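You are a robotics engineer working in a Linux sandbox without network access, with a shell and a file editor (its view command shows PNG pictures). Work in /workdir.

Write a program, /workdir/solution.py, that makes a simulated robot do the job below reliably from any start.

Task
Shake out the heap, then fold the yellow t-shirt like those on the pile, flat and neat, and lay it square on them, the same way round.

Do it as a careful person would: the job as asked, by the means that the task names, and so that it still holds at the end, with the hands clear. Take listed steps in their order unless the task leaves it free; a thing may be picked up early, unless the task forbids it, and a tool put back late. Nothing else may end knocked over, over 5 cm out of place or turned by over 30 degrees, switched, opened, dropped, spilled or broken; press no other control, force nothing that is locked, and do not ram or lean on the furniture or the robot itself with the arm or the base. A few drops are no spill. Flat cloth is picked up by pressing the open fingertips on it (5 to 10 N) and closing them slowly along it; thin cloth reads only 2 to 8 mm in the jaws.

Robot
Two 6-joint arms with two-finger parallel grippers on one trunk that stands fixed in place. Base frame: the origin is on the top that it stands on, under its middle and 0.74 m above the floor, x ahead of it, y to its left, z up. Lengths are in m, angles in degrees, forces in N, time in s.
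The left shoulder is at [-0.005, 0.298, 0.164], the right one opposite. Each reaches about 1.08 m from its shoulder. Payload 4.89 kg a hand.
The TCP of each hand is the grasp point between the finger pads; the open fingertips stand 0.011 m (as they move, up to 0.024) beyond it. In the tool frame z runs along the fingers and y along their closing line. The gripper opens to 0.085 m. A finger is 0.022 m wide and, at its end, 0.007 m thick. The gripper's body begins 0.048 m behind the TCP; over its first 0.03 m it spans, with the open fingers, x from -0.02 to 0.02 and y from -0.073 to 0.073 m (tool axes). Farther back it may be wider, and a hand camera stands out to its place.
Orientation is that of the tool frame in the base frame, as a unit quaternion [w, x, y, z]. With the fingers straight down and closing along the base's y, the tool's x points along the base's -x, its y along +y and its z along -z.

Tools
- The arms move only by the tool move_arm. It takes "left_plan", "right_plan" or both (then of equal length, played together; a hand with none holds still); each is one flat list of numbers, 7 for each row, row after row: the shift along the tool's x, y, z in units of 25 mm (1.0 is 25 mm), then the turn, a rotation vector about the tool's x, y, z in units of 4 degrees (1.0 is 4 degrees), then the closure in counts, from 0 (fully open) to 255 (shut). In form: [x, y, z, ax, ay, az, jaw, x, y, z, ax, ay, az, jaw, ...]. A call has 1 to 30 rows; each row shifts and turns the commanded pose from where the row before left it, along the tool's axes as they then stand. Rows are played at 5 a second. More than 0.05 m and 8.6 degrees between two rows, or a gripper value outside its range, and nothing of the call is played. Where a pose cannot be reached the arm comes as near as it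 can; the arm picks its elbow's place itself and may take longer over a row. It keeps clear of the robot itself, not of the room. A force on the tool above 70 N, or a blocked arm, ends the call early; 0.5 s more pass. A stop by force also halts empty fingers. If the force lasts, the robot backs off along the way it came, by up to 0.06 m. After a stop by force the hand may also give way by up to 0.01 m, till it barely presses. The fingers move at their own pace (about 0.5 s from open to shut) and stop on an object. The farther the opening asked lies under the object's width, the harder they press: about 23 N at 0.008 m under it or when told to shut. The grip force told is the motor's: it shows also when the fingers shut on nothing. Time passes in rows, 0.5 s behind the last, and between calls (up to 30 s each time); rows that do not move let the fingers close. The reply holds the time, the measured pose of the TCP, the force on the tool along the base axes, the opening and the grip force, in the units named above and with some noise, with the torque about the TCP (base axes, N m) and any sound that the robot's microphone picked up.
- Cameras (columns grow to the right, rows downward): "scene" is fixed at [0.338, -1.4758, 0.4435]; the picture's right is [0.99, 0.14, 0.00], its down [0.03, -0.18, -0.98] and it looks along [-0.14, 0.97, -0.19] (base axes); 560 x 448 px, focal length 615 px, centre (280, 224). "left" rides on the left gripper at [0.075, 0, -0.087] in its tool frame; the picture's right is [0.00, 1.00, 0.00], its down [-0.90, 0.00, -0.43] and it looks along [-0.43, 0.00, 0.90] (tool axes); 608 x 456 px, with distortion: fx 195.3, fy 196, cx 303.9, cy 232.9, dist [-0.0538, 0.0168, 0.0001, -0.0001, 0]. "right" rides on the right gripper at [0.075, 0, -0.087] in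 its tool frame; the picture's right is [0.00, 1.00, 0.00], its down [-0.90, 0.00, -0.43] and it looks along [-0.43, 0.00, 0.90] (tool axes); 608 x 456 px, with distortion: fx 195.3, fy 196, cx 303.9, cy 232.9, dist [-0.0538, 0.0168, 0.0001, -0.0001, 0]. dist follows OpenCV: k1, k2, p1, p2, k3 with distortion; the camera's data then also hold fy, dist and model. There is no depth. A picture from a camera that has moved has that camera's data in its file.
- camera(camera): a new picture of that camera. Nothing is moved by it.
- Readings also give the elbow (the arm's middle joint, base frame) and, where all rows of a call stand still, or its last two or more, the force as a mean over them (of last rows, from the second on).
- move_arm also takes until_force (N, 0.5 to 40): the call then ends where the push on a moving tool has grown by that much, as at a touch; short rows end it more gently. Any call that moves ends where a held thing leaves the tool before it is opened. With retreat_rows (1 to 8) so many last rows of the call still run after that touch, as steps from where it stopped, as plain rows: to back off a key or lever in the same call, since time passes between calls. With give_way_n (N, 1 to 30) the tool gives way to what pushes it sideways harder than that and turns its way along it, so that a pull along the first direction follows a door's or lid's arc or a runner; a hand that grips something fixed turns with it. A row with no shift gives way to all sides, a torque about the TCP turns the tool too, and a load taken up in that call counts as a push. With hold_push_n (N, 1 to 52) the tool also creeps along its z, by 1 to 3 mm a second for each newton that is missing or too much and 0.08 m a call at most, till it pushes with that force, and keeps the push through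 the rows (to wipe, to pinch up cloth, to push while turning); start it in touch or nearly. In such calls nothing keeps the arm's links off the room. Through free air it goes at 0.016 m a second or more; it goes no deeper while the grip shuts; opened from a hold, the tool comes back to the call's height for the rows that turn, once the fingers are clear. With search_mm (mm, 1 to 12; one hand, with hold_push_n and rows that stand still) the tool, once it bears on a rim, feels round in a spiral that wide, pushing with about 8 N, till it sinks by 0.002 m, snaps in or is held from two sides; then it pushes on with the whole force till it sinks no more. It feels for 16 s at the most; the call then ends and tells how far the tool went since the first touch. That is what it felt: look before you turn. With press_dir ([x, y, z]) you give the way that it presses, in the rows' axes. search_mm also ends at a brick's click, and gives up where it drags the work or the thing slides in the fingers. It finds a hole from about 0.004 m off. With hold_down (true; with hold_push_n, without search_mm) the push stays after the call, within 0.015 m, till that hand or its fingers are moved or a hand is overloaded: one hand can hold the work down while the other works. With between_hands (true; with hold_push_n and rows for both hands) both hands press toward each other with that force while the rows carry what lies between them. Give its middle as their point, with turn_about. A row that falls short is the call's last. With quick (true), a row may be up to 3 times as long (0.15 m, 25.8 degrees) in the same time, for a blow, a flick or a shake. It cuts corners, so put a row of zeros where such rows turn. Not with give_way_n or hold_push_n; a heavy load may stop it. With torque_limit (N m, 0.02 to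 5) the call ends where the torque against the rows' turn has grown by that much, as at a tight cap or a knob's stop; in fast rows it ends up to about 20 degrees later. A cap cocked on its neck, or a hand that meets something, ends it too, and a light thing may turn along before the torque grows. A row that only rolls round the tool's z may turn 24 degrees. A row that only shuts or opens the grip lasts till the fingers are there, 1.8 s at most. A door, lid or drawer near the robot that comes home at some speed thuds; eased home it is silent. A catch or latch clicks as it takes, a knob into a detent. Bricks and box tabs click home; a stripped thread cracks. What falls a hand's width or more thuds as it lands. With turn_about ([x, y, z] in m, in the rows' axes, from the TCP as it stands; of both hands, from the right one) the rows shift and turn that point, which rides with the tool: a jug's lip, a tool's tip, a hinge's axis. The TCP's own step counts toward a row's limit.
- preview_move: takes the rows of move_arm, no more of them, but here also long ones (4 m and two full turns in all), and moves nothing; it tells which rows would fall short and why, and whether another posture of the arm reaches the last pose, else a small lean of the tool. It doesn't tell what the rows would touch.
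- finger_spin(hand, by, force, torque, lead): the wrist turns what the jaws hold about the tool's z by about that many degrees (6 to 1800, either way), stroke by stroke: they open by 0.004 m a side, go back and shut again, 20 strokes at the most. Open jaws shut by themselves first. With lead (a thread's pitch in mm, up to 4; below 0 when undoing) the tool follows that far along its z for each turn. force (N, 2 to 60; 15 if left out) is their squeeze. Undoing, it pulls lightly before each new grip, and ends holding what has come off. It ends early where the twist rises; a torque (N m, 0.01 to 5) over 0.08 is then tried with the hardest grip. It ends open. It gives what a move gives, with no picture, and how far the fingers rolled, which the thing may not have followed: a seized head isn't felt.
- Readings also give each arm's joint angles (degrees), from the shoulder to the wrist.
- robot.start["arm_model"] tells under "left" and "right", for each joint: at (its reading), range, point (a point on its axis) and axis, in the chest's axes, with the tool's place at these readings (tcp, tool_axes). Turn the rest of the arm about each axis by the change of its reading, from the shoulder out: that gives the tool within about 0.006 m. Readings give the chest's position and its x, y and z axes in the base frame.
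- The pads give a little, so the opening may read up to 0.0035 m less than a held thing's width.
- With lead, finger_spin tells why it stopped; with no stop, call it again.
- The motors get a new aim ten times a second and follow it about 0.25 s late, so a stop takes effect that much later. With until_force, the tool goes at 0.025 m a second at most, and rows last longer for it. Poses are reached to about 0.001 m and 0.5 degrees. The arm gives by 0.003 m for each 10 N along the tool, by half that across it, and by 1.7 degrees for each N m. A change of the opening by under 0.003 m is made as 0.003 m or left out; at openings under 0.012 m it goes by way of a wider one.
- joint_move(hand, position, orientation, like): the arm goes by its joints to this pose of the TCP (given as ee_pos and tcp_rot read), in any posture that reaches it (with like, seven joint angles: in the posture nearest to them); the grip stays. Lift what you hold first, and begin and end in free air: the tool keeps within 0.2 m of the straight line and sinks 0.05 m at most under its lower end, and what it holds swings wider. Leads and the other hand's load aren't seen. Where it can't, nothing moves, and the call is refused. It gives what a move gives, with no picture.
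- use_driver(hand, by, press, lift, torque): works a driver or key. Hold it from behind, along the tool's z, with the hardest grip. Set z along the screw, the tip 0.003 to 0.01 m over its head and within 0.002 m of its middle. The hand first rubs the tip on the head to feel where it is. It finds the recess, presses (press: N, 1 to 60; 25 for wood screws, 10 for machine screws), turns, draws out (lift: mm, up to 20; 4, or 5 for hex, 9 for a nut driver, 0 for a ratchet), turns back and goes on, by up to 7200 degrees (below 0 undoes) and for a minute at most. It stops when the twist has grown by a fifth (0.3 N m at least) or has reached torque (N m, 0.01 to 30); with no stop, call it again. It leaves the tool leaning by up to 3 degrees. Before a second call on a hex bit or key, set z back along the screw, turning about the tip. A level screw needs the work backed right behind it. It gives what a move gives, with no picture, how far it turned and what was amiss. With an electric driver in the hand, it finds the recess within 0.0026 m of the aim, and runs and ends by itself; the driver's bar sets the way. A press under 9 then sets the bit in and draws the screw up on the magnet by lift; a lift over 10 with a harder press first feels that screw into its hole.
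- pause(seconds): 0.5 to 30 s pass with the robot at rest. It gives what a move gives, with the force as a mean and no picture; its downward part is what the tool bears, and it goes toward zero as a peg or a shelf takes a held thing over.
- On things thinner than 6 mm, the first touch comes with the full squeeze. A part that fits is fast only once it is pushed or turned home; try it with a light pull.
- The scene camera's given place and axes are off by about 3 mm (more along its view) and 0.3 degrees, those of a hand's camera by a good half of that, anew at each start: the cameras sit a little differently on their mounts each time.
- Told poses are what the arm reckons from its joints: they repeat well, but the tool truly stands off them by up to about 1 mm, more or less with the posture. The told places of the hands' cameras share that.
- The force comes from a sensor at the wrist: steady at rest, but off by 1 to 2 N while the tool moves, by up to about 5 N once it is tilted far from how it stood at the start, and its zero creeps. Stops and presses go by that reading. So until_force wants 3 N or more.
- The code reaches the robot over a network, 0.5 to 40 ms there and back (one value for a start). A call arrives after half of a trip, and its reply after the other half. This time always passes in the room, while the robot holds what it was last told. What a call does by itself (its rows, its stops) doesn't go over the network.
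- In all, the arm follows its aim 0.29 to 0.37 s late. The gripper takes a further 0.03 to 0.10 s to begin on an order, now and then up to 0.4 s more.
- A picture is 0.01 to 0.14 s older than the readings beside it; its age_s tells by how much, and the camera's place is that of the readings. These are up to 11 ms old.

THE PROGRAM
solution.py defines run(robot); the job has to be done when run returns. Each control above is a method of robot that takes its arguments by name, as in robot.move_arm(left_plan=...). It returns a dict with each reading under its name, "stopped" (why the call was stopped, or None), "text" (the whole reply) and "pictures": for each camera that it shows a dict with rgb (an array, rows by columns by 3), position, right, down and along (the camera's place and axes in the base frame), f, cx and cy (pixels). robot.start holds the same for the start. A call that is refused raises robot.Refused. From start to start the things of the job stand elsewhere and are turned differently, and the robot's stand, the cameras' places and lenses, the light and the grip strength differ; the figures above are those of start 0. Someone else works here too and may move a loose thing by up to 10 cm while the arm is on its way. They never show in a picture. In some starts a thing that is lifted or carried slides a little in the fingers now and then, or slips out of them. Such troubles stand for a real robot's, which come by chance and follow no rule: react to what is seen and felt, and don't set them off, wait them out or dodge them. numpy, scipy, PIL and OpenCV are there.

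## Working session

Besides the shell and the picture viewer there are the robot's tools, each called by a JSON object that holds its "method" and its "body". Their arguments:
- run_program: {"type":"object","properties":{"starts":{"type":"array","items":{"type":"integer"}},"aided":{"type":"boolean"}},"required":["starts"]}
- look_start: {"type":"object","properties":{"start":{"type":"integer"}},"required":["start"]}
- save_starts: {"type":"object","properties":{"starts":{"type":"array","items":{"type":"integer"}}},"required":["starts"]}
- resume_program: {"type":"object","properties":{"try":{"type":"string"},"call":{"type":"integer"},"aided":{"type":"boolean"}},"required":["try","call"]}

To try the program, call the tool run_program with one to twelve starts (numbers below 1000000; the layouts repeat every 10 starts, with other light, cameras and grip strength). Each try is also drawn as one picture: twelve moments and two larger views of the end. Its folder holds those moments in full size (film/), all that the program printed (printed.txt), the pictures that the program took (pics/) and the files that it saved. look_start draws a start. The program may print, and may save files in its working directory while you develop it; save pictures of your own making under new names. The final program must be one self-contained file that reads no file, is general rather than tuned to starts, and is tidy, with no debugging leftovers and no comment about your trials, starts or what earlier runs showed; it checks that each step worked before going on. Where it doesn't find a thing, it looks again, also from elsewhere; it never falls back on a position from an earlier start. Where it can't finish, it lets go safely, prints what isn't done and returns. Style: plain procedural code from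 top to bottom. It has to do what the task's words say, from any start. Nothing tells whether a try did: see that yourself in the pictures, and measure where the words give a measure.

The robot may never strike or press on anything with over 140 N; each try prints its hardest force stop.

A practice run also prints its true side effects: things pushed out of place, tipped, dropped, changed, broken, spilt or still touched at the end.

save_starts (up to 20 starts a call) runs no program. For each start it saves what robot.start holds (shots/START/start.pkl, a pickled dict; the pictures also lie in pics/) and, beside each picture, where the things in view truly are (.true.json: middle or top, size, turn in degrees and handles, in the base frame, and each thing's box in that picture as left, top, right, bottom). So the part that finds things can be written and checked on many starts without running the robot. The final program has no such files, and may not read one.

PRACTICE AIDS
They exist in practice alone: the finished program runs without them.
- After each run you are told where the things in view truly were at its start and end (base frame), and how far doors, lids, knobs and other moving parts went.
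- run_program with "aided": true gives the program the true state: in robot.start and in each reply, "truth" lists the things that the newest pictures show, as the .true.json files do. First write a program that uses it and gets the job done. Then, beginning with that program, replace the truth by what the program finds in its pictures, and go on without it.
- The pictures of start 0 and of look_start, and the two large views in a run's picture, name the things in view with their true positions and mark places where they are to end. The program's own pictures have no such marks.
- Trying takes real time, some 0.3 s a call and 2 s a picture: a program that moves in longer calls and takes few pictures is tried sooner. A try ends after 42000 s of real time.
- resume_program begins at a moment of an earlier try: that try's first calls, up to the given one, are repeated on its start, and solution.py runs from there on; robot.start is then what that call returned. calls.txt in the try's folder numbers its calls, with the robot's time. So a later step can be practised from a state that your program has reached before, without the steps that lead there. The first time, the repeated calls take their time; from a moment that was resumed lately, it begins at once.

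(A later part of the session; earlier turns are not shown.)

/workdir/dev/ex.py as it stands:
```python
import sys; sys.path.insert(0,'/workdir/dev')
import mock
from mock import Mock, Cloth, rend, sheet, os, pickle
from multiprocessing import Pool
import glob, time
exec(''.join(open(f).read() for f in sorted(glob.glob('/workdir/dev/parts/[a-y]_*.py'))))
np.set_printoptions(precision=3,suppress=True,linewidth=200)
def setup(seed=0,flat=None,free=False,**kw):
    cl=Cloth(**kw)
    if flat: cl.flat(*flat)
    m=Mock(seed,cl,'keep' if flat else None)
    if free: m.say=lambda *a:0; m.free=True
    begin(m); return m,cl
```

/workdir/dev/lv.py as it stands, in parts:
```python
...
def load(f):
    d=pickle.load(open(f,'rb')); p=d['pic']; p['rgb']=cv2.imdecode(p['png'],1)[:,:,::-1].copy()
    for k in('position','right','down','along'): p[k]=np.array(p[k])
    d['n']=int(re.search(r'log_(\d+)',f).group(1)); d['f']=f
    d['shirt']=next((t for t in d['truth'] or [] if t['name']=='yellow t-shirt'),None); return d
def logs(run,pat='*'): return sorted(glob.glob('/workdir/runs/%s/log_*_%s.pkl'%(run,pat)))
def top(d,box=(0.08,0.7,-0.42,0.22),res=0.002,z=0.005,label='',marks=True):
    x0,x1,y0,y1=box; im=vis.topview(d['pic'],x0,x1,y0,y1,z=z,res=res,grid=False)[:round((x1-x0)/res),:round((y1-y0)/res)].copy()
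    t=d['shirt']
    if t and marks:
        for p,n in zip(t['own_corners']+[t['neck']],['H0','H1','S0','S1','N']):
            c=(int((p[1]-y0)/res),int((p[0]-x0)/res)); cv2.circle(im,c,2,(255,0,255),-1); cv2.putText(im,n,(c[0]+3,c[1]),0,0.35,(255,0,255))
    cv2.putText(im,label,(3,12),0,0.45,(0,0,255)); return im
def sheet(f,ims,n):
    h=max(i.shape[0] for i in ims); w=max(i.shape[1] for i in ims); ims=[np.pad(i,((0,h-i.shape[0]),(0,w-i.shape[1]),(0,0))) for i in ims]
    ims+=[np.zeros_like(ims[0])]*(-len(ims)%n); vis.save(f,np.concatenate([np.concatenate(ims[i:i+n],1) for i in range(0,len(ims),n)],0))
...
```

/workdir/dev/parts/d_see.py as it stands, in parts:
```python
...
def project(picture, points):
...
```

```bash
cd /workdir/runs; for s in 54 55 56 57 58 59 60 61 62 63 64 65; do echo "=== $s"; grep -v -E '^\s*[0-9.]+\s+[0-9]+ #[0-9]+\s{5,}' 014_start$s/trace.txt | grep -v truth | cut -c1-330; done | head -150
```

```text
=== 54
   4.7    27 #4   >> draw_out
  34.2  1231 #22  >> draw_out
  54.0  1883 #41  >> draw_out
  72.3  2471 #55  >> spread_between_ends [0.468, -0.038]
  99.8  3491 #81  >> draw_out
 123.2  4020 #96  >> spread_between_ends [0.366, -0.066]
 154.0  5040 #122    flat None []
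 154.0  5040 #122    hem None
 154.0  5040 #122    fit [  0.351   0.049 127.874] 55.1 mm red 0 area 0.0844
 154.0  5042 #122    fit [  0.352  -0.213 206.267 129.152   0.195] 6.1 mm red 0 area 0.0844
 154.0  5042 #122 >> lay_sideways [0.352, -0.213, 206.267, 129.152, 0.195] 1.0
 190.3  5840 #146    flat None ['side']
 190.3  5841 #146    hem [ 0.388  0.122 96.121]
 190.3  5841 #146    fit [  0.359   0.1   102.204] 11.2 mm red 0 area 0.1305
 190.3  5841 #146 >> lay_by_hem [0.388, 0.122, 96.121] 0.0
 221.1  6739 #167 LENIENT FLAT
 221.1  6739 #167    flat [  0.37    0.114 101.176] ['side', 'hem']
 221.1  6739 #167 >> fold_over [[0.203, -0.036], [0.323, -0.31]] [[0.397, 0.002], [0.391, -0.297]] 40.0
 243.0  7363 #183    strip {'heading': 101.104, 'back': [0.474, -0.304], 'length': 0.413, 'width': 0.255, 'centre': [0.434, -0.101], 'ragged': 0.042, 'fill': 1.003} False
 243.0  7363 #183    one side [  0.366   0.107 100.561]
 243.0  7363 #183    flat None ['side', 'hem']
 243.0  7363 #183 >> fold_over [[0.556, 0.022], [0.566, -0.27]] [[0.399, -0.007], [0.495, -0.283]] 40.0
 263.2  8140 #199    strip {'heading': 102.789, 'back': [0.459, -0.308], 'length': 0.415, 'width': 0.192, 'centre': [0.413, -0.106], 'ragged': 0.008, 'fill': 0.968} True
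 263.2  8140 #199    flat None ['side', 'hem']
 263.2  8140 #199 >> fold_over [[0.3, 0.045], [0.449, 0.078]] [[0.382, -0.34], [0.531, -0.306]] 32.0
 292.1  9055 #221    packet {'heading': -81.529, 'back': [0.434, -0.124], 'length': 0.231, 'width': 0.196, 'centre': [0.451, -0.238], 'ragged': 0.006, 'fill': 0.936} True
 294.7  9064 #223    pile {'heading': 14.273, 'back': [-0.002, 0.155], 'length': 0.216, 'width': 0.178, 'centre': [0.102, 0.181], 'ragged': 0.003, 'fill': 0.95}
 294.7  9064 #223 >> stack
 317.1  9809 #236    pile now {'heading': 14.273, 'back': [-0.002, 0.155], 'length': 0.216, 'width': 0.178, 'centre': [0.102, 0.181], 'ragged': 0.003, 'fill': 0.95}
 333.3 10247 #262 NOT SQUARE
 333.3 10247 #262    on pile ({'heading': 20.566, 'back': [0.012, 0.14], 'length': 0.231, 'width': 0.196, 'centre': [0.12, 0.18], 'ragged': 0.006, 'fill': 0.936}, 'together', {'heading': 14.908, 'back': [-0.005, 0.144], 'length': 0.248, 'width': 0.215, 'centre': [0.115, 0.176], 'ragged': 0.009, 'fill': 0.947}, True)
 333.3 10252 #264 end
=== 55
   5.4    25 #4   >> draw_out
  37.1  1097 #22  >> draw_out
  60.9  1908 #41  >> draw_out
  78.6  2492 #55  >> spread_between_ends [0.362, -0.032]
  99.9  3241 #81  >> lay_by_hem [0.724, -0.14, 343.56] 0.0
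 137.1  3984 #102    flat [  0.362   0.114 101.763] ['hem']
 137.1  3984 #102 >> fold_over [[0.177, -0.024], [0.321, -0.314]] [[0.401, 0.023], [0.385, -0.301]] 40.0
 153.2  4342 #118    strip {'heading': 100.922, 'back': [0.473, -0.306], 'length': 0.431, 'width': 0.251, 'centre': [0.432, -0.095], 'ragged': 0.031, 'fill': 0.99} False
 153.2  4342 #118    one side [  0.361   0.107 100.675]
 153.2  4342 #118    flat None ['hem']
 153.2  4342 #118 >> fold_over [[0.544, 0.014], [0.558, -0.268]] [[0.407, -0.011], [0.496, -0.28]] 40.0
 172.5  4949 #134    strip {'heading': 101.957, 'back': [0.451, -0.318], 'length': 0.435, 'width': 0.186, 'centre': [0.406, -0.106], 'ragged': 0.008, 'fill': 0.962} True
 172.5  4949 #134    flat None ['hem']
 172.5  4949 #134 >> fold_over [[0.297, 0.056], [0.439, 0.087]] [[0.373, -0.329], [0.516, -0.299]] 32.0
 189.6  5314 #144 fold_over TROUBLE the shirt slipped out of the right hand
 195.5  5500 #151    packet {'heading': -79.089, 'back': [0.402, -0.112], 'length': 0.213, 'width': 0.193, 'centre': [0.423, -0.217], 'ragged': 0.004, 'fill': 0.954} True
 197.9  5509 #153    pile {'heading': 10.008, 'back': [0.018, 0.156], 'length': 0.215, 'width': 0.18, 'centre': [0.124, 0.175], 'ragged': 0.001, 'fill': 0.944}
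 197.9  5509 #153 >> stack
 218.6  6435 #166    pile now {'heading': 10.008, 'back': [0.018, 0.156], 'length': 0.215, 'width': 0.18, 'centre': [0.124, 0.175], 'ragged': 0.001, 'fill': 0.944}
 232.1  7056 #192 NOT SQUARE
 232.1  7056 #192    on pile ({'heading': 9.751, 'back': [0.01, 0.153], 'length': 0.213, 'width': 0.193, 'centre': [0.115, 0.171], 'ragged': 0.004, 'fill': 0.954}, 'together', {'heading': 11.818, 'back': [0.027, 0.155], 'length': 0.216, 'width': 0.21, 'centre': [0.132, 0.177], 'ragged': 0.006, 'fill': 0.939}, False)
 232.1  7056 #192 >> stack
 249.7  7656 #205    pile now {'heading': 10.008, 'back': [0.018, 0.156], 'length': 0.215, 'width': 0.18, 'centre': [0.124, 0.175], 'ragged': 0.001, 'fill': 0.944}
 263.7  8333 #231 NOT SQUARE
 263.7  8333 #231    on pile ({'heading': 7.567, 'back': [0.02, 0.154], 'length': 0.213, 'width': 0.193, 'centre': [0.126, 0.168], 'ragged': 0.004, 'fill': 0.954}, 'together', {'heading': 10.305, 'back': [0.017, 0.151], 'length': 0.233, 'width': 0.219, 'centre': [0.132, 0.172], 'ragged': 0.012, 'fill': 0.927}, True)
 263.7  8338 #233 end
=== 56
   4.4    28 #4   >> draw_out
  34.0  1455 #22  >> draw_out
  52.0  2022 #38  >> spread_between_ends [0.44, 0.052]
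  79.3  2995 #62  >> draw_out
 102.3  3602 #76  >> spread_between_ends [0.522, -0.048]
 126.4  4313 #102    flat None []
 126.4  4313 #102    hem None
 126.4  4313 #102    fit [ 0.512  0.101 71.513] 45.2 mm red 655 area 0.0937
 126.4  4315 #102    fit [  0.323  -0.207 208.051 131.246   0.214] 6.0 mm red 655 area 0.0937
 126.4  4315 #102 >> lay_sideways [0.323, -0.207, 208.051, 131.246, 0.214] 1.0
 159.8  5062 #120    flat None ['side']
 159.8  5063 #120    hem None
 159.8  5063 #120    fit [  0.349   0.087 107.008] 10.7 mm red 863 area 0.1319
 159.8  5063 #120 >> lay_sideways [0.349, 0.087, 107.008] -1.0
 190.5  5797 #144    flat None ['side', 'side']
 190.5  5797 #144    hem None
 190.5  5797 #144    fit [  0.342   0.067 110.361] 11.2 mm red 0 area 0.1296
 190.5  5797 #144 >> lay_sideways [0.342, 0.067, 110.361] -1.0
 216.9  6636 #162    flat None ['side', 'side', 'side']
 216.9  6636 #162    hem None
 216.9  6636 #162    fit [  0.366   0.098 103.143] 10.6 mm red 889 area 0.1287
 216.9  6636 #162 >> lay_by_hem [0.366, 0.098, 103.143] 1.0
 253.5  7686 #189    flat None ['side', 'side', 'side', 'over']
 253.5  7686 #189    hem [  0.362   0.114 102.271]
 253.5  7687 #189    fit [  0.361   0.12  102.113] 5.9 mm red 0 area 0.1417
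 253.5  7687 #189 >> lay_by_hem [0.362, 0.114, 102.271] 0.0
 286.2  8714 #216    flat [  0.362   0.124 101.237] ['side', 'side', 'side', 'over', 'hem']
 286.2  8714 #216 >> fold_over [[0.171, -0.016], [0.319, -0.298]] [[0.409, 0.031], [0.38, -0.286]] 40.0
 306.5  9185 #232    strip {'heading': 98.965, 'back': [0.462, -0.298], 'length': 0.438, 'width': 0.248, 'centre': [0.428, -0.081], 'ragged': 0.038, 'fill': 0.991} False
 306.5  9185 #232    one side [ 0.36   0.12  99.591]
 306.5  9185 #232    flat None ['side', 'side', 'side', 'over', 'hem']
 306.5  9185 #232 >> fold_over [[0.546, 0.035], [0.553, -0.257]] [[0.393, 0.009], [0.483, -0.269]] 40.0
 325.1  9664 #248    strip {'heading': 101.312, 'back': [0.448, -0.304], 'length': 0.437, 'width': 0.181, 'centre': [0.405, -0.09], 'ragged': 0.003, 'fill': 0.973} True
 325.1  9664 #248    flat None ['side', 'side', 'side', 'over', 'hem']
 325.1  9664 #248 >> fold_over [[0.3, 0.076], [0.438, 0.103]] [[0.371, -0.306], [0.509, -0.278]] 32.0
 353.8 10324 #270    packet {'heading': -84.726, 'back': [0.425, -0.094], 'length': 0.226, 'width': 0.19, 'centre': [0.435, -0.207], 'ragged': 0.003, 'fill': 0.948} True
 356.5 10332 #272    pile {'heading': -2.705, 'back': [0.019, 0.211], 'length': 0.213, 'width': 0.176, 'centre': [0.126, 0.206], 'ragged': 0.002, 'fill': 0.954}
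 356.5 10332 #272 >> stack
 372.8 10700 #285    pile now {'heading': -2.705, 'back': [0.019, 0.211], 'length': 0.213, 'width': 0.176, 'centre': [0.126, 0.206], 'ragged': 0.002, 'fill': 0.954}
 387.1 11076 #311 SQUARE
 387.1 11076 #311    on pile ({'heading': -0.595, 'back': [0.001, 0.202], 'length': 0.226, 'width': 0.19, 'centre': [0.114, 0.201], 'ragged': 0.003, 'fill': 0.948}, 'together', {'heading': -10.178, 'back': [0.01, 0.223], 'length': 0.233, 'width': 0.2, 'centre': [0.125, 0.202], 'ragged': 0.007, 'fill': 0.933}, True)
 387.1 11086 #313 end
=== 57
   4.2    25 #4   >> draw_out
  33.8  1199 #22  >> draw_out
  53.7  1811 #41  >> draw_out
  71.6  2410 #55  >> spread_between_ends [0.442, -0.024]
  95.0  3218 #81  >> draw_out
 120.0  4041 #98  >> draw_out
 141.8  4687 #114    span 0.421
 144.2  4755 #117 >> draw_out
 163.0  5278 #131    span 0.450
 163.0  5278 #131 >> spread_between_ends [0.364, -0.044]
 189.4  6220 #157    flat None []
 189.4  6220 #157    hem None
 189.4  6220 #157    fit [  0.321  -0.164 210.671] 52.6 mm red 0 area 0.0831
 189.4  6222 #157    fit [  0.438   0.093 124.616  44.548   0.171] 5.8 mm red 0 area 0.0831
 189.4  6222 #157 >> lay_sideways [0.438, 0.093, 124.616, 44.548, 0.171] -1.0
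 220.3  7059 #181    flat None ['side']
 220.3  7059 #181    hem [ 0.392  0.125 95.326]
 220.3  7059 #181    fit [  0.365   0.107 100.898] 13.2 mm red 878 area 0.1265
 220.3  7059 #181 >> lay_by_hem [0.392, 0.125, 95.326] 1.0
 254.1  8110 #202 LENIENT FLAT
 254.1  8110 #202    flat [ 0.38   0.125 98.926] ['side', 'over']
 254.1  8110 #202 >> fold_over [[0.241, -0.031], [0.316, -0.301]] [[0.374, -0.01], [0.385, -0.29]] 40.0
 273.3  8705 #218    strip {'heading': 99.6, 'back': [0.464, -0.297], 'length': 0.42, 'width': 0.259, 'centre': [0.429, -0.09], 'ragged': 0.023, 'fill': 0.966} False
 273.3  8705 #218    one side [ 0.373  0.119 98.451]
 273.3  8705 #218    flat None ['side', 'over']
 273.3  8705 #218 >> fold_over [[0.532, 0.057], [0.555, -0.265]] [[0.422, 0.041], [0.493, -0.274]] 40.0
 294.1  9222 #234    strip {'heading': 96.727, 'back': [0.439, -0.304], 'length': 0.421, 'width': 0.208, 'centre': [0.414, -0.095], 'ragged': 0.008, 'fill': 0.957} True
 294.1  9222 #234    flat None ['side', 'over']
 294.1  9222 #234 >> fold_over [[0.31, 0.068], [0.477, 0.088]] [[0.351, -0.319], [0.518, -0.3]] 32.0
 308.2  9540 #244 fold_over TROUBLE the shirt slipped out of the right hand
 315.3  9645 #251 LENIENT SIZE
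 315.3  9645 #251    strip {'heading': 98.746, 'back': [0.445, -0.287], 'length': 0.411, 'width': 0.21, 'centre': [0.414, -0.084], 'ragged': 0.006, 'fill': 0.974} True
 315.3  9645 #251    flat None ['side', 'over']
 315.3  9645 #251 >> fold_over [[0.304, 0.07], [0.472, 0.096]] [[0.358, -0.315], [0.527, -0.29]] 32.0
 340.5 10216 #267 LENIENT SIZE
 340.5 10216 #267    packet {'heading': -83.975, 'back': [0.415, -0.103], 'length': 0.234, 'width': 0.218, 'centre': [0.427, -0.219], 'ragged': 0.003, 'fill': 0.934} True
 343.3 10226 #269    pile {'heading': 15.422, 'back': [0.021, 0.187], 'length': 0.214, 'width': 0.179, 'centre': [0.124, 0.215], 'ragged': 0.003, 'fill': 0.939}
 343.3 10226 #269 >> stack
 361.8 10627 #282    pile now {'heading': 15.422, 'back': [0.021, 0.187], 'length': 0.214, 'width': 0.179, 'centre': [0.124, 0.215], 'ragged': 0.003, 'fill': 0.939}
 376.3 11049 #308 NOT SQUARE
 376.3 11049 #308    on pile ({'heading': 18.809, 'back': [0.008, 0.177], 'length': 0.234, 'width': 0.218, 'centre': [0.119, 0.214], 'ragged': 0.003, 'fill': 0.934}, 'together', {'heading': 11.088, 'back': [0.013, 0.191], 'length': 0.236, 'width': 0.233, 'centre': [0.129, 0.213], 'ragged': 0.006, 'fill': 0.915}, True)
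 376.3 11060 #310 end
=== 58
   5.0    27 #4   >> draw_out
  37.6  1136 #22  >> draw_out
  56.2  1688 #38  >> spread_between_ends [0.49, 0.044]
```

```bash
cd /workdir/dev; cat lv.py v4.py v5.py; ls /workdir/runs/014_start54 | head -30; ls /workdir/runs/014_start54 | wc -l
```

```text
"""viewer of the practice logs"""
import vis,glob,pickle,cv2,numpy as np,sys,re
def load(f):
    d=pickle.load(open(f,'rb')); p=d['pic']; p['rgb']=cv2.imdecode(p['png'],1)[:,:,::-1].copy()
    for k in('position','right','down','along'): p[k]=np.array(p[k])
    d['n']=int(re.search(r'log_(\d+)',f).group(1)); d['f']=f
    d['shirt']=next((t for t in d['truth'] or [] if t['name']=='yellow t-shirt'),None); return d
def logs(run,pat='*'): return sorted(glob.glob('/workdir/runs/%s/log_*_%s.pkl'%(run,pat)))
def top(d,box=(0.08,0.7,-0.42,0.22),res=0.002,z=0.005,label='',marks=True):
    x0,x1,y0,y1=box; im=vis.topview(d['pic'],x0,x1,y0,y1,z=z,res=res,grid=False)[:round((x1-x0)/res),:round((y1-y0)/res)].copy()
    t=d['shirt']
    if t and marks:
        for p,n in zip(t['own_corners']+[t['neck']],['H0','H1','S0','S1','N']):
            c=(int((p[1]-y0)/res),int((p[0]-x0)/res)); cv2.circle(im,c,2,(255,0,255),-1); cv2.putText(im,n,(c[0]+3,c[1]),0,0.35,(255,0,255))
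    cv2.putText(im,label,(3,12),0,0.45,(0,0,255)); return im
def sheet(f,ims,n):
    h=max(i.shape[0] for i in ims); w=max(i.shape[1] for i in ims); ims=[np.pad(i,((0,h-i.shape[0]),(0,w-i.shape[1]),(0,0))) for i in ims]
    ims+=[np.zeros_like(ims[0])]*(-len(ims)%n); vis.save(f,np.concatenate([np.concatenate(ims[i:i+n],1) for i in range(0,len(ims),n)],0))
if __name__=='__main__':
    ims=[]
    for run in sys.argv[1:]:
        for f in logs(run,'look_*')[2:]:
            d=load(f)
            if d['pic']['position'][0]>0.3: ims.append(top(d,(0.08,0.7,-0.42,0.2) if d['pic']['position'][1]<0.08 else (0.08,0.7,-0.14,0.48),label='%s #%d'%(run[-2:],d['n'])))
    sheet('/tmp/a.png',ims,6)
from lv import *
import ex
ims=[]; keep=[]
for run in sys.argv[1:]:
    for f in logs(run,'look_*')[2:]:
        d=load(f)
        if d['pic']['position'][0]>0.3 and d['pic']['position'][1]<0.06 and d['pile']:
            ex.state['pile']=d['pile']; sh=ex.shirt_in(d['pic'])
            if sh and sh['area']>0.0 and not any(w.startswith('fold') for w in d['where']):
                ims.append(top(d,(0.08,0.7,-0.42,0.2),res=0.003,label='%s #%d'%(run[-2:],d['n']))); keep.append(f)
sheet('/tmp/a.png',ims,8); pickle.dump(keep,open('/tmp/keep.pkl','wb')); print(len(ims))
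from lv import *
def crop(d,r=55,c=None):
    u=vis.project(d['pic'],d['shirt']['centre'] if c is None else c); return cv2.resize(cv2.getRectSubPix(d['pic']['rgb'],(2*r,2*r),tuple(map(float,u))),(260,260),interpolation=cv2.INTER_CUBIC)
ims=[]
for run in sys.argv[1:]:
    fs=logs(run,'*'); i=[k for k,f in enumerate(fs) if 'draw_onto' in f][0]
    L=[load(f) for f in fs[:i] if '_look_' in f]
    pk=[d for d in L if d['pic']['position'][0]>0.3][-1]
    c=pk['shirt']['centre']
    ims.append(top(pk,(c[0]-0.15,c[0]+0.15,c[1]-0.15,c[1]+0.15),0.3/260,0.02,'%s top %.3f'%(run[-2:],pk['shirt']['top_z']),False))
    j=[k for k,f in enumerate(fs) if k>i and '_look_' in f][0]
    sc=[f for f in fs[i:j] if 'scene' in f]
    for f in [sc[0],sc[-2],sc[-1]]: ims.append(crop(load(f)))
    d=L[-1]; c=d['pile']['centre']; box=(c[0]-0.15,c[0]+0.15,c[1]-0.15,c[1]+0.15)
    ims.append(top(d,box,0.3/260,0.038,'pile',False))
    d=load(fs[j]); ims.append(top(d,box,0.3/260,0.058,'top %.3f'%d['shirt']['top_z'],False))
    print(run, 'pile', {k:np.round(v,3).tolist() for k,v in d['pile'].items() if k!='print'})
    for t in d['truth']: print('   ',{k:v for k,v in t.items() if k not in('corners','box')})
sheet('/tmp/c.png',ims,6)
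calls.txt
film
film.png
log_002_look_left.pkl
log_004_look_left.pkl
log_006_still_there_left.pkl
log_011_x-lift_and_shake_scene.pkl
log_012_x-lift_and_shake_right.pkl
log_014_x-draw_out_scene.pkl
log_015_x-draw_out_right.pkl
log_017_x-travel_scene.pkl
log_018_x-travel_right.pkl
log_019_look_right.pkl
log_021_x-let_go_scene.pkl
log_022_x-let_go_left.pkl
log_024_still_there_right.pkl
log_026_x-pinch_right.pkl
log_028_x-pinch_right.pkl
log_030_x-lift_and_shake_scene.pkl
log_031_x-lift_and_shake_right.pkl
log_033_x-draw_out_scene.pkl
log_034_x-draw_out_right.pkl
log_036_x-travel_scene.pkl
log_037_x-travel_right.pkl
log_038_look_left.pkl
log_040_x-let_go_scene.pkl
log_041_x-let_go_right.pkl
log_043_still_there_left.pkl
log_047_x-lift_and_shake_scene.pkl
log_048_x-lift_and_shake_right.pkl
172
```

```bash
cd /workdir/runs; for s in 58 59 60 61 62 63 64 65; do echo "=== $s"; grep -v -E '^\s*[0-9.]+\s+[0-9]+ #[0-9]+\s{5,}' 014_start$s/trace.txt | grep -v -E "truth|flat None|pile now|one side|'ragged': 0.0[2-9].* False" | sed -E "s/'(heading|back|length|width|centre|ragged|fill)': /\1 /g" | cut -c1-290; done
```

```text
=== 58
   5.0    27 #4   >> draw_out
  37.6  1136 #22  >> draw_out
  56.2  1688 #38  >> spread_between_ends [0.49, 0.044]
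  84.6  2758 #62  >> lay_by_hem [0.681, -0.13, 348.093] 0.0
 122.0  3526 #83  >> lay_by_hem [0.359, 0.115, 102.267] 0.0
 152.1  4177 #104    hem [  0.354   0.107 103.434]
 152.1  4177 #104    fit [  0.354   0.114 103.179] 10.7 mm red 0 area 0.1414
 152.1  4177 #104 >> lay_sideways [0.354, 0.114, 103.179] 1.0
 182.1  4957 #122    hem [  0.352   0.09  103.644]
 182.1  4957 #122    fit [  0.357   0.096 102.749] 3.9 mm red 0 area 0.1490
 182.1  4957 #122 >> lay_by_hem [0.352, 0.09, 103.644] 0.0
 212.7  5649 #143    flat [  0.367   0.115 102.195] ['hem', 'hem', 'side', 'hem']
 212.7  5649 #143 >> fold_over [[0.207, -0.002], [0.329, -0.312]] [[0.375, 0.035], [0.392, -0.298]] 40.0
 232.4  6280 #159 >> fold_over [[0.568, 0.031], [0.563, -0.261]] [[0.395, 0.004], [0.49, -0.273]] 40.0
 252.1  6906 #175    strip {heading 102.485, back [0.455, -0.312], length 0.436, width 0.19, centre [0.408, -0.099], ragged 0.006, fill 0.98} True
 252.1  6906 #175 >> fold_over [[0.295, 0.062], [0.442, 0.095]] [[0.374, -0.317], [0.521, -0.285]] 32.0
 284.9  8242 #197    packet {heading -81.252, back [0.419, -0.1], length 0.23, width 0.196, centre [0.437, -0.213], ragged 0.004, fill 0.946} True
 287.6  8257 #199    pile {heading -20.854, back [0.047, 0.229], length 0.213, width 0.179, centre [0.147, 0.191], ragged 0.002, fill 0.948}
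 287.6  8257 #199 >> stack
 321.1  9347 #238 SQUARE
 321.1  9347 #238    on pile ({heading -20.017, back [0.039, 0.231], length 0.23, width 0.196, centre [0.147, 0.192], ragged 0.004, fill 0.946}, 'together', {heading -18.778, back [0.045, 0.229], length 0.231, width 0.199, centre [0.155, 0.192], ragged 0.01, fill 0.966}, False)
 321.1  9347 #238 >> stack
 321.1  9351 #238 take TROUBLE the hands cannot get there
 321.1  9351 #238 stack TROUBLE the hands cannot get there
 326.4  9367 #240 SQUARE
 326.4  9367 #240    on pile ({heading -20.016, back [0.039, 0.232], length 0.23, width 0.196, centre [0.147, 0.192], ragged 0.004, fill 0.946}, 'together', {heading -18.712, back [0.045, 0.229], length 0.231, width 0.199, centre [0.154, 0.192], ragged 0.01, fill 0.967}, True)
 326.4  9371 #242 end
=== 59
   4.8    23 #4   >> draw_out
  35.0  1082 #19  >> spread_between_ends [0.396, -0.042]
  57.9  1916 #45  >> lay_by_hem [0.692, -0.13, 348.289] 0.0
  95.7  2720 #66  >> fold_over [[0.199, -0.035], [0.316, -0.319]] [[0.396, -0.002], [0.378, -0.309]] 40.0
 118.2  3265 #82  >> fold_over [[0.562, 0.011], [0.559, -0.283]] [[0.391, -0.018], [0.49, -0.295]] 40.0
 137.5  3806 #98  >> fold_over [[0.302, 0.055], [0.442, 0.082]] [[0.37, -0.331], [0.51, -0.304]] 32.0
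 154.0  4167 #108 fold_over TROUBLE the shirt slipped out of the left hand
 161.2  4315 #116    strip {heading 100.366, back [0.446, -0.311], length 0.429, width 0.184, centre [0.407, -0.1], ragged 0.003, fill 0.982} True
 161.2  4315 #116 >> fold_over [[0.304, 0.062], [0.446, 0.088]] [[0.37, -0.324], [0.511, -0.298]] 32.0
 185.8  5037 #132    packet {heading -79.268, back [0.406, -0.118], length 0.228, width 0.183, centre [0.428, -0.23], ragged 0.001, fill 0.937} True
 189.4  5049 #134    pile {heading 19.12, back [0.016, 0.16], length 0.215, width 0.179, centre [0.117, 0.196], ragged 0.003, fill 0.946}
 189.4  5049 #134 >> stack
 223.0  6334 #173 SQUARE
 223.0  6334 #173 >> stack
 257.7  8144 #212 SQUARE
 257.7  8145 #212    on pile ({heading 14.105, back [0.01, 0.164], length 0.228, width 0.183, centre [0.121, 0.191], ragged 0.001, fill 0.937}, 'together', {heading 16.04, back [0.023, 0.165], length 0.219, width 0.207, centre [0.128, 0.195], ragged 0.008, fill 0.954}, True)
 257.7  8150 #214 end
=== 60
   5.5    26 #4   >> draw_out
  37.5  1023 #22  >> draw_out
  57.7  1683 #41  >> draw_out
  74.6  2170 #55  >> spread_between_ends [0.422, -0.06]
  96.0  2937 #81  >> lay_by_hem [0.766, 0.026, 33.506] 0.0
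 134.9  3919 #102    hem None
 134.9  3919 #102    fit [  0.193  -0.163 188.439] 61.4 mm red 0 area 0.0662
 134.9  3921 #102    fit [  0.224  -0.08  178.03   35.276   0.152] 24.2 mm red 0 area 0.0662
 134.9  3921 #102    span 0.235
 134.9  3921 #102    span 0.460
 134.9  3921 #102    span 0.235
 134.9  3921 #102 >> draw_out
 156.8  4423 #116    span 0.424
 159.5  4496 #119 >> draw_out
 177.6  5047 #135    span 0.453
 177.6  5047 #135 >> spread_between_ends [0.472, 0.052]
 200.2  5849 #159    hem [  0.681  -0.138 349.566]
 200.2  5849 #159    fit [ 0.652 -0.126 -9.624] 33.3 mm red 0 area 0.1067
 200.2  5851 #159    fit [  0.683  -0.132 350.161 -89.406  -0.118] 3.5 mm red 0 area 0.1067
 200.2  5851 #159 >> lay_by_hem [0.681, -0.138, 349.566] 0.0
 232.2  6598 #180 LENIENT FLAT
 232.2  6598 #180    flat [  0.361   0.115 101.884] ['hem']
 232.2  6598 #180 >> fold_over [[0.229, -0.024], [0.319, -0.308]] [[0.353, 0.002], [0.386, -0.294]] 40.0
 252.4  7193 #196 >> fold_over [[0.54, 0.036], [0.56, -0.262]] [[0.396, 0.008], [0.492, -0.276]] 40.0
 276.6  8358 #212    strip {heading 102.717, back [0.448, -0.311], length 0.434, width 0.182, centre [0.4, -0.099], ragged 0.004, fill 0.972} True
 276.6  8358 #212 >> fold_over [[0.291, 0.062], [0.429, 0.093]] [[0.371, -0.317], [0.51, -0.286]] 32.0
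 302.0  9052 #228    packet {heading -76.908, back [0.398, -0.117], length 0.209, width 0.182, centre [0.422, -0.219], ragged 0.007, fill 0.961} True
 304.6  9062 #230    pile {heading -14.323, back [0.046, 0.204], length 0.214, width 0.179, centre [0.15, 0.178], ragged 0.002, fill 0.949}
 304.6  9062 #230 >> stack
 335.5 10082 #269 SQUARE
 335.5 10082 #269    on pile ({heading -13.861, back [0.042, 0.202], length 0.209, width 0.182, centre [0.143, 0.177], ragged 0.007, fill 0.961}, 'together', {heading -13.707, back [0.051, 0.201], length 0.211, width 0.193, centre [0.154, 0.176], ragged 0.006, fill 0.946}, True)
 335.5 10087 #271 end
=== 61
   5.0    31 #4   >> draw_out
  37.1  1049 #22  >> draw_out
  57.8  1721 #41  >> draw_out
  74.4  2193 #55  >> spread_between_ends [0.476, -0.038]
 102.3  3149 #81  >> draw_out
 123.4  3704 #95  >> spread_between_ends [0.41, -0.048]
 147.7  4475 #121    hem None
 147.7  4476 #121    fit [  0.306  -0.225 215.272] 61.1 mm red 0 area 0.0726
 147.7  4478 #121    fit [  0.409  -0.242 215.736 136.512   0.141] 10.5 mm red 0 area 0.0726
 147.7  4478 #121    span 0.262
 147.7  4478 #121    span 0.481
 147.7  4478 #121    span 0.262
 147.7  4478 #121 >> draw_out
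 168.2  5033 #135    span 0.399
 170.9  5096 #138 >> draw_out
 192.6  5657 #154    span 0.442
 192.6  5657 #154 >> spread_between_ends [0.52, 0.038]
 220.1  6811 #178    hem None
 220.1  6811 #178    fit [  0.346  -0.214 216.928] 57.3 mm red 0 area 0.0782
 220.1  6813 #178    fit [  0.467   0.072 120.949  42.421   0.145] 7.1 mm red 0 area 0.0782
 220.1  6813 #178    span 0.263
 220.1  6813 #178    span 0.497
 220.1  6813 #178    span 0.263
 220.1  6813 #178 >> draw_out
 239.3  7436 #192    span 0.471
 239.3  7436 #192 >> spread_between_ends [0.48, -0.07]
 266.2  8715 #218    hem [ 0.8   -0.007 29.633]
 266.2  8716 #218    fit [  0.421  -0.085 171.189] 61.9 mm red 0 area 0.0648
 266.2  8717 #218    fit [  0.512   0.072 118.554  43.443   0.144] 16.3 mm red 0 area 0.0648
 266.2  8736 #220 end
=== 62
   6.0    34 #4   >> draw_out
  33.1   797 #22  >> draw_out
  50.4  1408 #38  >> spread_between_ends [0.46, 0.044]
  73.6  2219 #62  >> draw_out
  96.8  2822 #79  >> draw_out
 114.6  3333 #95  >> spread_between_ends [0.392, 0.056]
 141.2  4195 #119    hem None
 141.2  4195 #119    fit [  0.352   0.066 129.278] 53.4 mm red 0 area 0.0843
 141.2  4197 #119    fit [  0.372  -0.219 214.54  132.298   0.187] 3.7 mm red 0 area 0.0843
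 141.2  4197 #119 >> lay_sideways [0.372, -0.219, 214.54, 132.298, 0.187] 1.0
 174.1  5002 #143    hem [  0.36    0.092 103.16 ]
 174.1  5002 #143    fit [  0.357   0.071 105.134] 15.5 mm red 47 area 0.1251
 174.1  5002 #143 >> lay_by_hem [0.36, 0.092, 103.16] 0.0
 206.0  5654 #164    hem [  0.367   0.123 102.06 ]
 206.0  5654 #164    fit [  0.359   0.127 102.688] 11.8 mm red 876 area 0.1375
 206.0  5654 #164 >> lay_sideways [0.359, 0.127, 102.688] -1.0
 234.2  6597 #182    hem [ 0.376  0.117 98.411]
 234.2  6597 #182    fit [ 0.394  0.108 96.104] 10.1 mm red 0 area 0.1300
 234.2  6597 #182 >> lay_by_hem [0.376, 0.117, 98.411] 0.0
 265.2  7422 #203 LENIENT FLAT
 265.2  7422 #203    flat [  0.367   0.117 101.754] ['side', 'hem', 'side', 'hem']
 265.2  7422 #203 >> fold_over [[0.231, -0.034], [0.323, -0.308]] [[0.366, -0.006], [0.391, -0.294]] 40.0
 285.6  8150 #219 >> fold_over [[0.542, 0.069], [0.564, -0.255]] [[0.375, 0.03], [0.5, -0.27]] 40.0
 306.7  8904 #235    strip {heading 101.07, back [0.452, -0.302], length 0.416, width 0.187, centre [0.412, -0.098], ragged 0.005, fill 0.981} True
 306.7  8904 #235 >> fold_over [[0.307, 0.057], [0.451, 0.085]] [[0.378, -0.33], [0.522, -0.301]] 32.0
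 332.1  9479 #251    packet {heading -79.17, back [0.417, -0.123], length 0.228, width 0.183, centre [0.439, -0.235], ragged 0.006, fill 0.945} True
 334.6  9489 #253    pile {heading -4.865, back [-0.016, 0.194], length 0.216, width 0.179, centre [0.091, 0.185], ragged 0.001, fill 0.945}
 334.6  9489 #253 >> stack
 365.3 10344 #292 SQUARE
 365.3 10344 #292    on pile ({heading 0.092, back [-0.029, 0.193], length 0.228, width 0.183, centre [0.085, 0.194], ragged 0.006, fill 0.945}, 'together', {heading -3.367, back [-0.024, 0.194], length 0.239, width 0.194, centre [0.095, 0.187], ragged 0.005, fill 0.91}, True)
 365.3 10356 #294 end
=== 63
   5.0    21 #4   >> draw_out
  30.7   831 #22  >> draw_out
  50.4  1553 #41  >> draw_out
  66.9  2124 #55  >> spread_between_ends [0.426, -0.028]
  89.0  2972 #81  >> lay_by_hem [0.773, 0.026, 34.261] 0.0
 124.7  3852 #102    hem None
 124.7  3852 #102    fit [ 0.632 -0.141  4.943] 48.9 mm red 0 area 0.0841
 124.7  3854 #102    fit [  0.447  -0.247 233.971 111.351   0.146] 15.4 mm red 0 area 0.0841
 124.7  3854 #102    span 0.225
 124.7  3854 #102    span 0.434
 124.7  3855 #102    span 0.225
 124.7  3855 #102 >> draw_out
 147.8  4361 #116    span 0.428
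 150.3  4438 #119 >> draw_out
 168.9  5009 #135    span 0.466
 168.9  5009 #135 >> spread_between_ends [0.436, 0.066]
 193.1  5806 #159    hem [  0.676  -0.138 347.978]
 193.1  5806 #159    fit [  0.657  -0.127 349.414] 33.2 mm red 0 area 0.1086
 193.1  5809 #159    fit [  0.678  -0.136 -11.701 -91.606  -0.111] 3.0 mm red 0 area 0.1086
 193.1  5809 #159 >> lay_by_hem [0.676, -0.138, 347.978] 0.0
 232.5  6794 #180 LENIENT FLAT
 232.5  6794 #180    flat [  0.355   0.117 102.775] ['hem']
 232.5  6794 #180 >> fold_over [[0.223, -0.007], [0.317, -0.306]] [[0.345, 0.02], [0.389, -0.29]] 40.0
 259.4  7722 #196 >> fold_over [[0.542, 0.028], [0.56, -0.254]] [[0.392, -0.002], [0.485, -0.269]] 40.0
 279.5  8666 #212    strip {heading 104.158, back [0.454, -0.306], length 0.435, width 0.182, centre [0.4, -0.095], ragged 0.004, fill 0.983} True
 279.5  8666 #212 >> fold_over [[0.287, 0.063], [0.425, 0.098]] [[0.378, -0.316], [0.516, -0.282]] 32.0
 315.4  9581 #231    packet {heading -80.64, back [0.417, -0.103], length 0.223, width 0.194, centre [0.435, -0.213], ragged 0.001, fill 0.959} True
 318.2  9593 #233    pile {heading -16.101, back [0.03, 0.235], length 0.214, width 0.179, centre [0.133, 0.205], ragged 0.002, fill 0.95}
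 318.2  9593 #233 >> stack
 354.4 10549 #272 SQUARE
 354.4 10549 #272    on pile ({heading -17.671, back [0.015, 0.239], length 0.223, width 0.194, centre [0.121, 0.205], ragged 0.001, fill 0.959}, 'together', {heading -18.433, back [0.025, 0.243], length 0.23, width 0.208, centre [0.134, 0.206], ragged 0.006, fill 0.949}, True)
 354.4 10554 #274 end
=== 64
   5.7    32 #4   >> draw_out
  40.1  1402 #22  >> draw_out
  61.1  2205 #41  >> draw_out
  78.9  2738 #55  >> spread_between_ends [0.44, -0.046]
 102.5  3527 #81  >> lay_sideways [0.412, 0.057, 129.496, 48.869, 0.189] -1.0
 135.4  4213 #105    hem None
 135.4  4214 #105    fit [  0.36    0.094 101.732] 19.5 mm red 895 area 0.1214
 135.4  4214 #105 >> lay_sideways [0.36, 0.094, 101.732] -1.0
 171.2  5273 #129    hem [ 0.413  0.141 94.561]
 171.2  5273 #129    fit [ 0.402  0.114 97.782] 31.8 mm red 0 area 0.1096
 171.2  5277 #129    fit [   0.408    0.142   95.571 -103.629   -0.096] 7.5 mm red 0 area 0.1096
 171.2  5277 #129 >> lay_by_hem [0.413, 0.141, 94.561] 0.0
 204.1  6086 #150    flat [  0.356   0.117 103.72 ] ['side', 'side', 'hem']
 204.1  6086 #150 >> fold_over [[0.207, -0.019], [0.332, -0.314]] [[0.37, 0.021], [0.395, -0.298]] 40.0
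 228.6  7004 #166 >> fold_over [[0.544, 0.074], [0.556, -0.259]] [[0.37, 0.035], [0.501, -0.271]] 40.0
 249.9  7746 #182    strip {heading 100.323, back [0.45, -0.308], length 0.43, width 0.18, centre [0.411, -0.097], ragged 0.006, fill 0.973} True
 249.9  7746 #182 >> fold_over [[0.31, 0.067], [0.448, 0.092]] [[0.375, -0.316], [0.513, -0.291]] 32.0
 280.2  8854 #198    packet {heading -79.432, back [0.409, -0.112], length 0.218, width 0.183, centre [0.429, -0.219], ragged 0.002, fill 0.939} True
 283.9  8870 #200    pile {heading 14.036, back [-0.003, 0.153], length 0.214, width 0.176, centre [0.101, 0.179], ragged 0.003, fill 0.95}
 283.9  8870 #200 >> stack
 316.2 10041 #239 SQUARE
 316.2 10041 #239    on pile ({heading 12.689, back [-0.009, 0.149], length 0.218, width 0.183, centre [0.097, 0.173], ragged 0.002, fill 0.939}, 'together', {heading 13.701, back [0.001, 0.155], length 0.221, width 0.198, centre [0.108, 0.181], ragged 0.005, fill 0.94}, True)
 316.2 10045 #241 end
=== 65
   5.0    30 #4   >> draw_out
  37.1   993 #22  >> draw_out
  61.6  1832 #41  >> draw_out
  82.7  2549 #55  >> spread_between_ends [0.46, -0.016]
 110.3  3557 #81  >> draw_out
 133.4  4142 #98  >> draw_out
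 151.0  4697 #114    span 0.458
 151.0  4697 #114 >> spread_between_ends [0.37, 0.056]
 178.7  5689 #138    hem None
 178.7  5689 #138    fit [  0.305  -0.216 213.332] 51.3 mm red 0 area 0.0866
 178.7  5691 #138    fit [  0.397   0.041 129.23   49.159   0.199] 3.9 mm red 0 area 0.0866
 178.7  5691 #138 >> lay_sideways [0.397, 0.041, 129.23, 49.159, 0.199] -1.0
 210.4  6603 #162    hem None
 210.4  6604 #162    fit [  0.353   0.083 102.471] 23.0 mm red 901 area 0.1167
 210.4  6604 #162 >> lay_sideways [0.353, 0.083, 102.471] 1.0
 241.0  7554 #186    hem None
 241.0  7554 #186    fit [  0.344   0.09  106.158] 8.4 mm red 911 area 0.1366
 241.0  7554 #186 >> lay_by_hem [0.344, 0.09, 106.158] 1.0
 278.0  8833 #213 LENIENT FLAT
 278.0  8833 #213    flat [  0.331   0.104 104.809] ['side', 'side', 'over']
 278.0  8833 #213 >> fold_over [[0.257, -0.081], [0.318, -0.315]] [[0.304, -0.068], [0.367, -0.302]] 40.0
 298.0  9353 #229    hem None
 298.0  9353 #229    fit [  0.353   0.095 101.914] 31.7 mm red 0 area 0.1072
 298.0  9355 #229    fit [  0.308   0.078 107.691 179.468   0.089] 9.2 mm red 0 area 0.1072
 298.0  9366 #231 end
```

```bash
cd /workdir/dev; cat > v7.py <<'EOF'
from lv import *
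def crop(d,r=55,c=None):
    u=vis.project(d['pic'],d['shirt']['centre'] if c is None else c); return cv2.resize(cv2.getRectSubPix(d['pic']['rgb'],(2*r,2*r),tuple(map(float,u))),(260,260),interpolation=cv2.INTER_CUBIC)
ims=[]
for run in sys.argv[1:]:
    fs=logs(run,'*'); ii=[k for k,f in enumerate(fs) if 'x-stack' in f]
    if not ii: continue
    i=ii[0]
    L=[load(f) for f in fs[:i] if '_look_' in f]
    pk=[d for d in L if d['pic']['position'][0]>0.3][-1]
    c=pk['shirt']['centre']
    ims.append(top(pk,(c[0]-0.15,c[0]+0.15,c[1]-0.15,c[1]+0.15),0.3/260,0.02,'%s top %.3f'%(run[-2:],pk['shirt']['top_z']),False))
    d=L[-1]; c=d['pile']['centre']; box=(c[0]-0.15,c[0]+0.15,c[1]-0.15,c[1]+0.15)
    ims.append(top(d,box,0.3/260,0.038,'pile',False))
    js=[k for k,f in enumerate(fs) if k>i and '_look_' in f]
    for j in (js[0],js[-1]):
        d=load(fs[j]); ims.append(top(d,box,0.3/260,0.058,'#%d top %.3f'%(d['n'],d['shirt']['top_z']),False))
        sc=[f for f in fs[i:j] if 'scene' in f]
        ims.append(crop(load(sc[-1]),45,[c[0],c[1],0.04]))
sheet('/tmp/c.png',ims,6)
EOF
python v7.py 014_start54 014_start55 014_start56 014_start57 014_start58
```

```text
(no output)
```

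View /tmp/c.png

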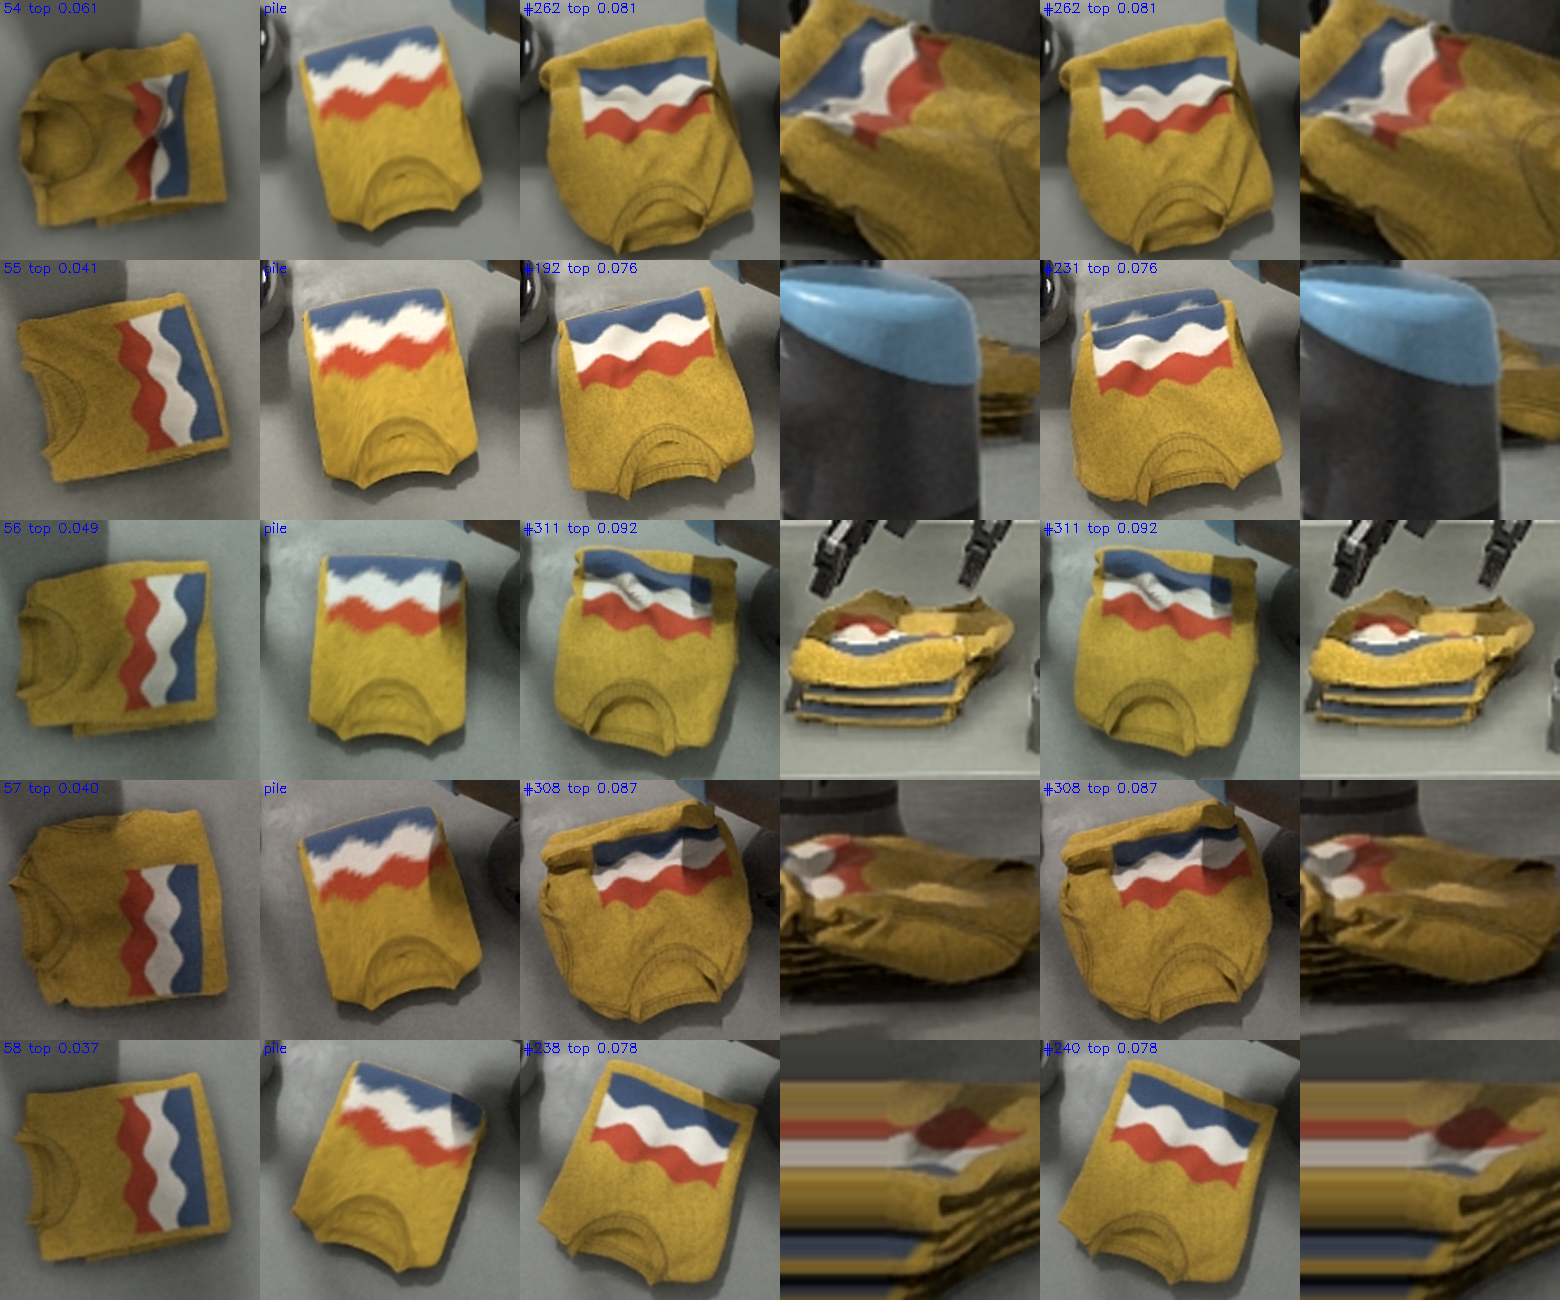

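```bash
cd /workdir/dev; python v7.py 014_start59 014_start60 014_start62 014_start63 014_start64
```

```text
(no output)
```

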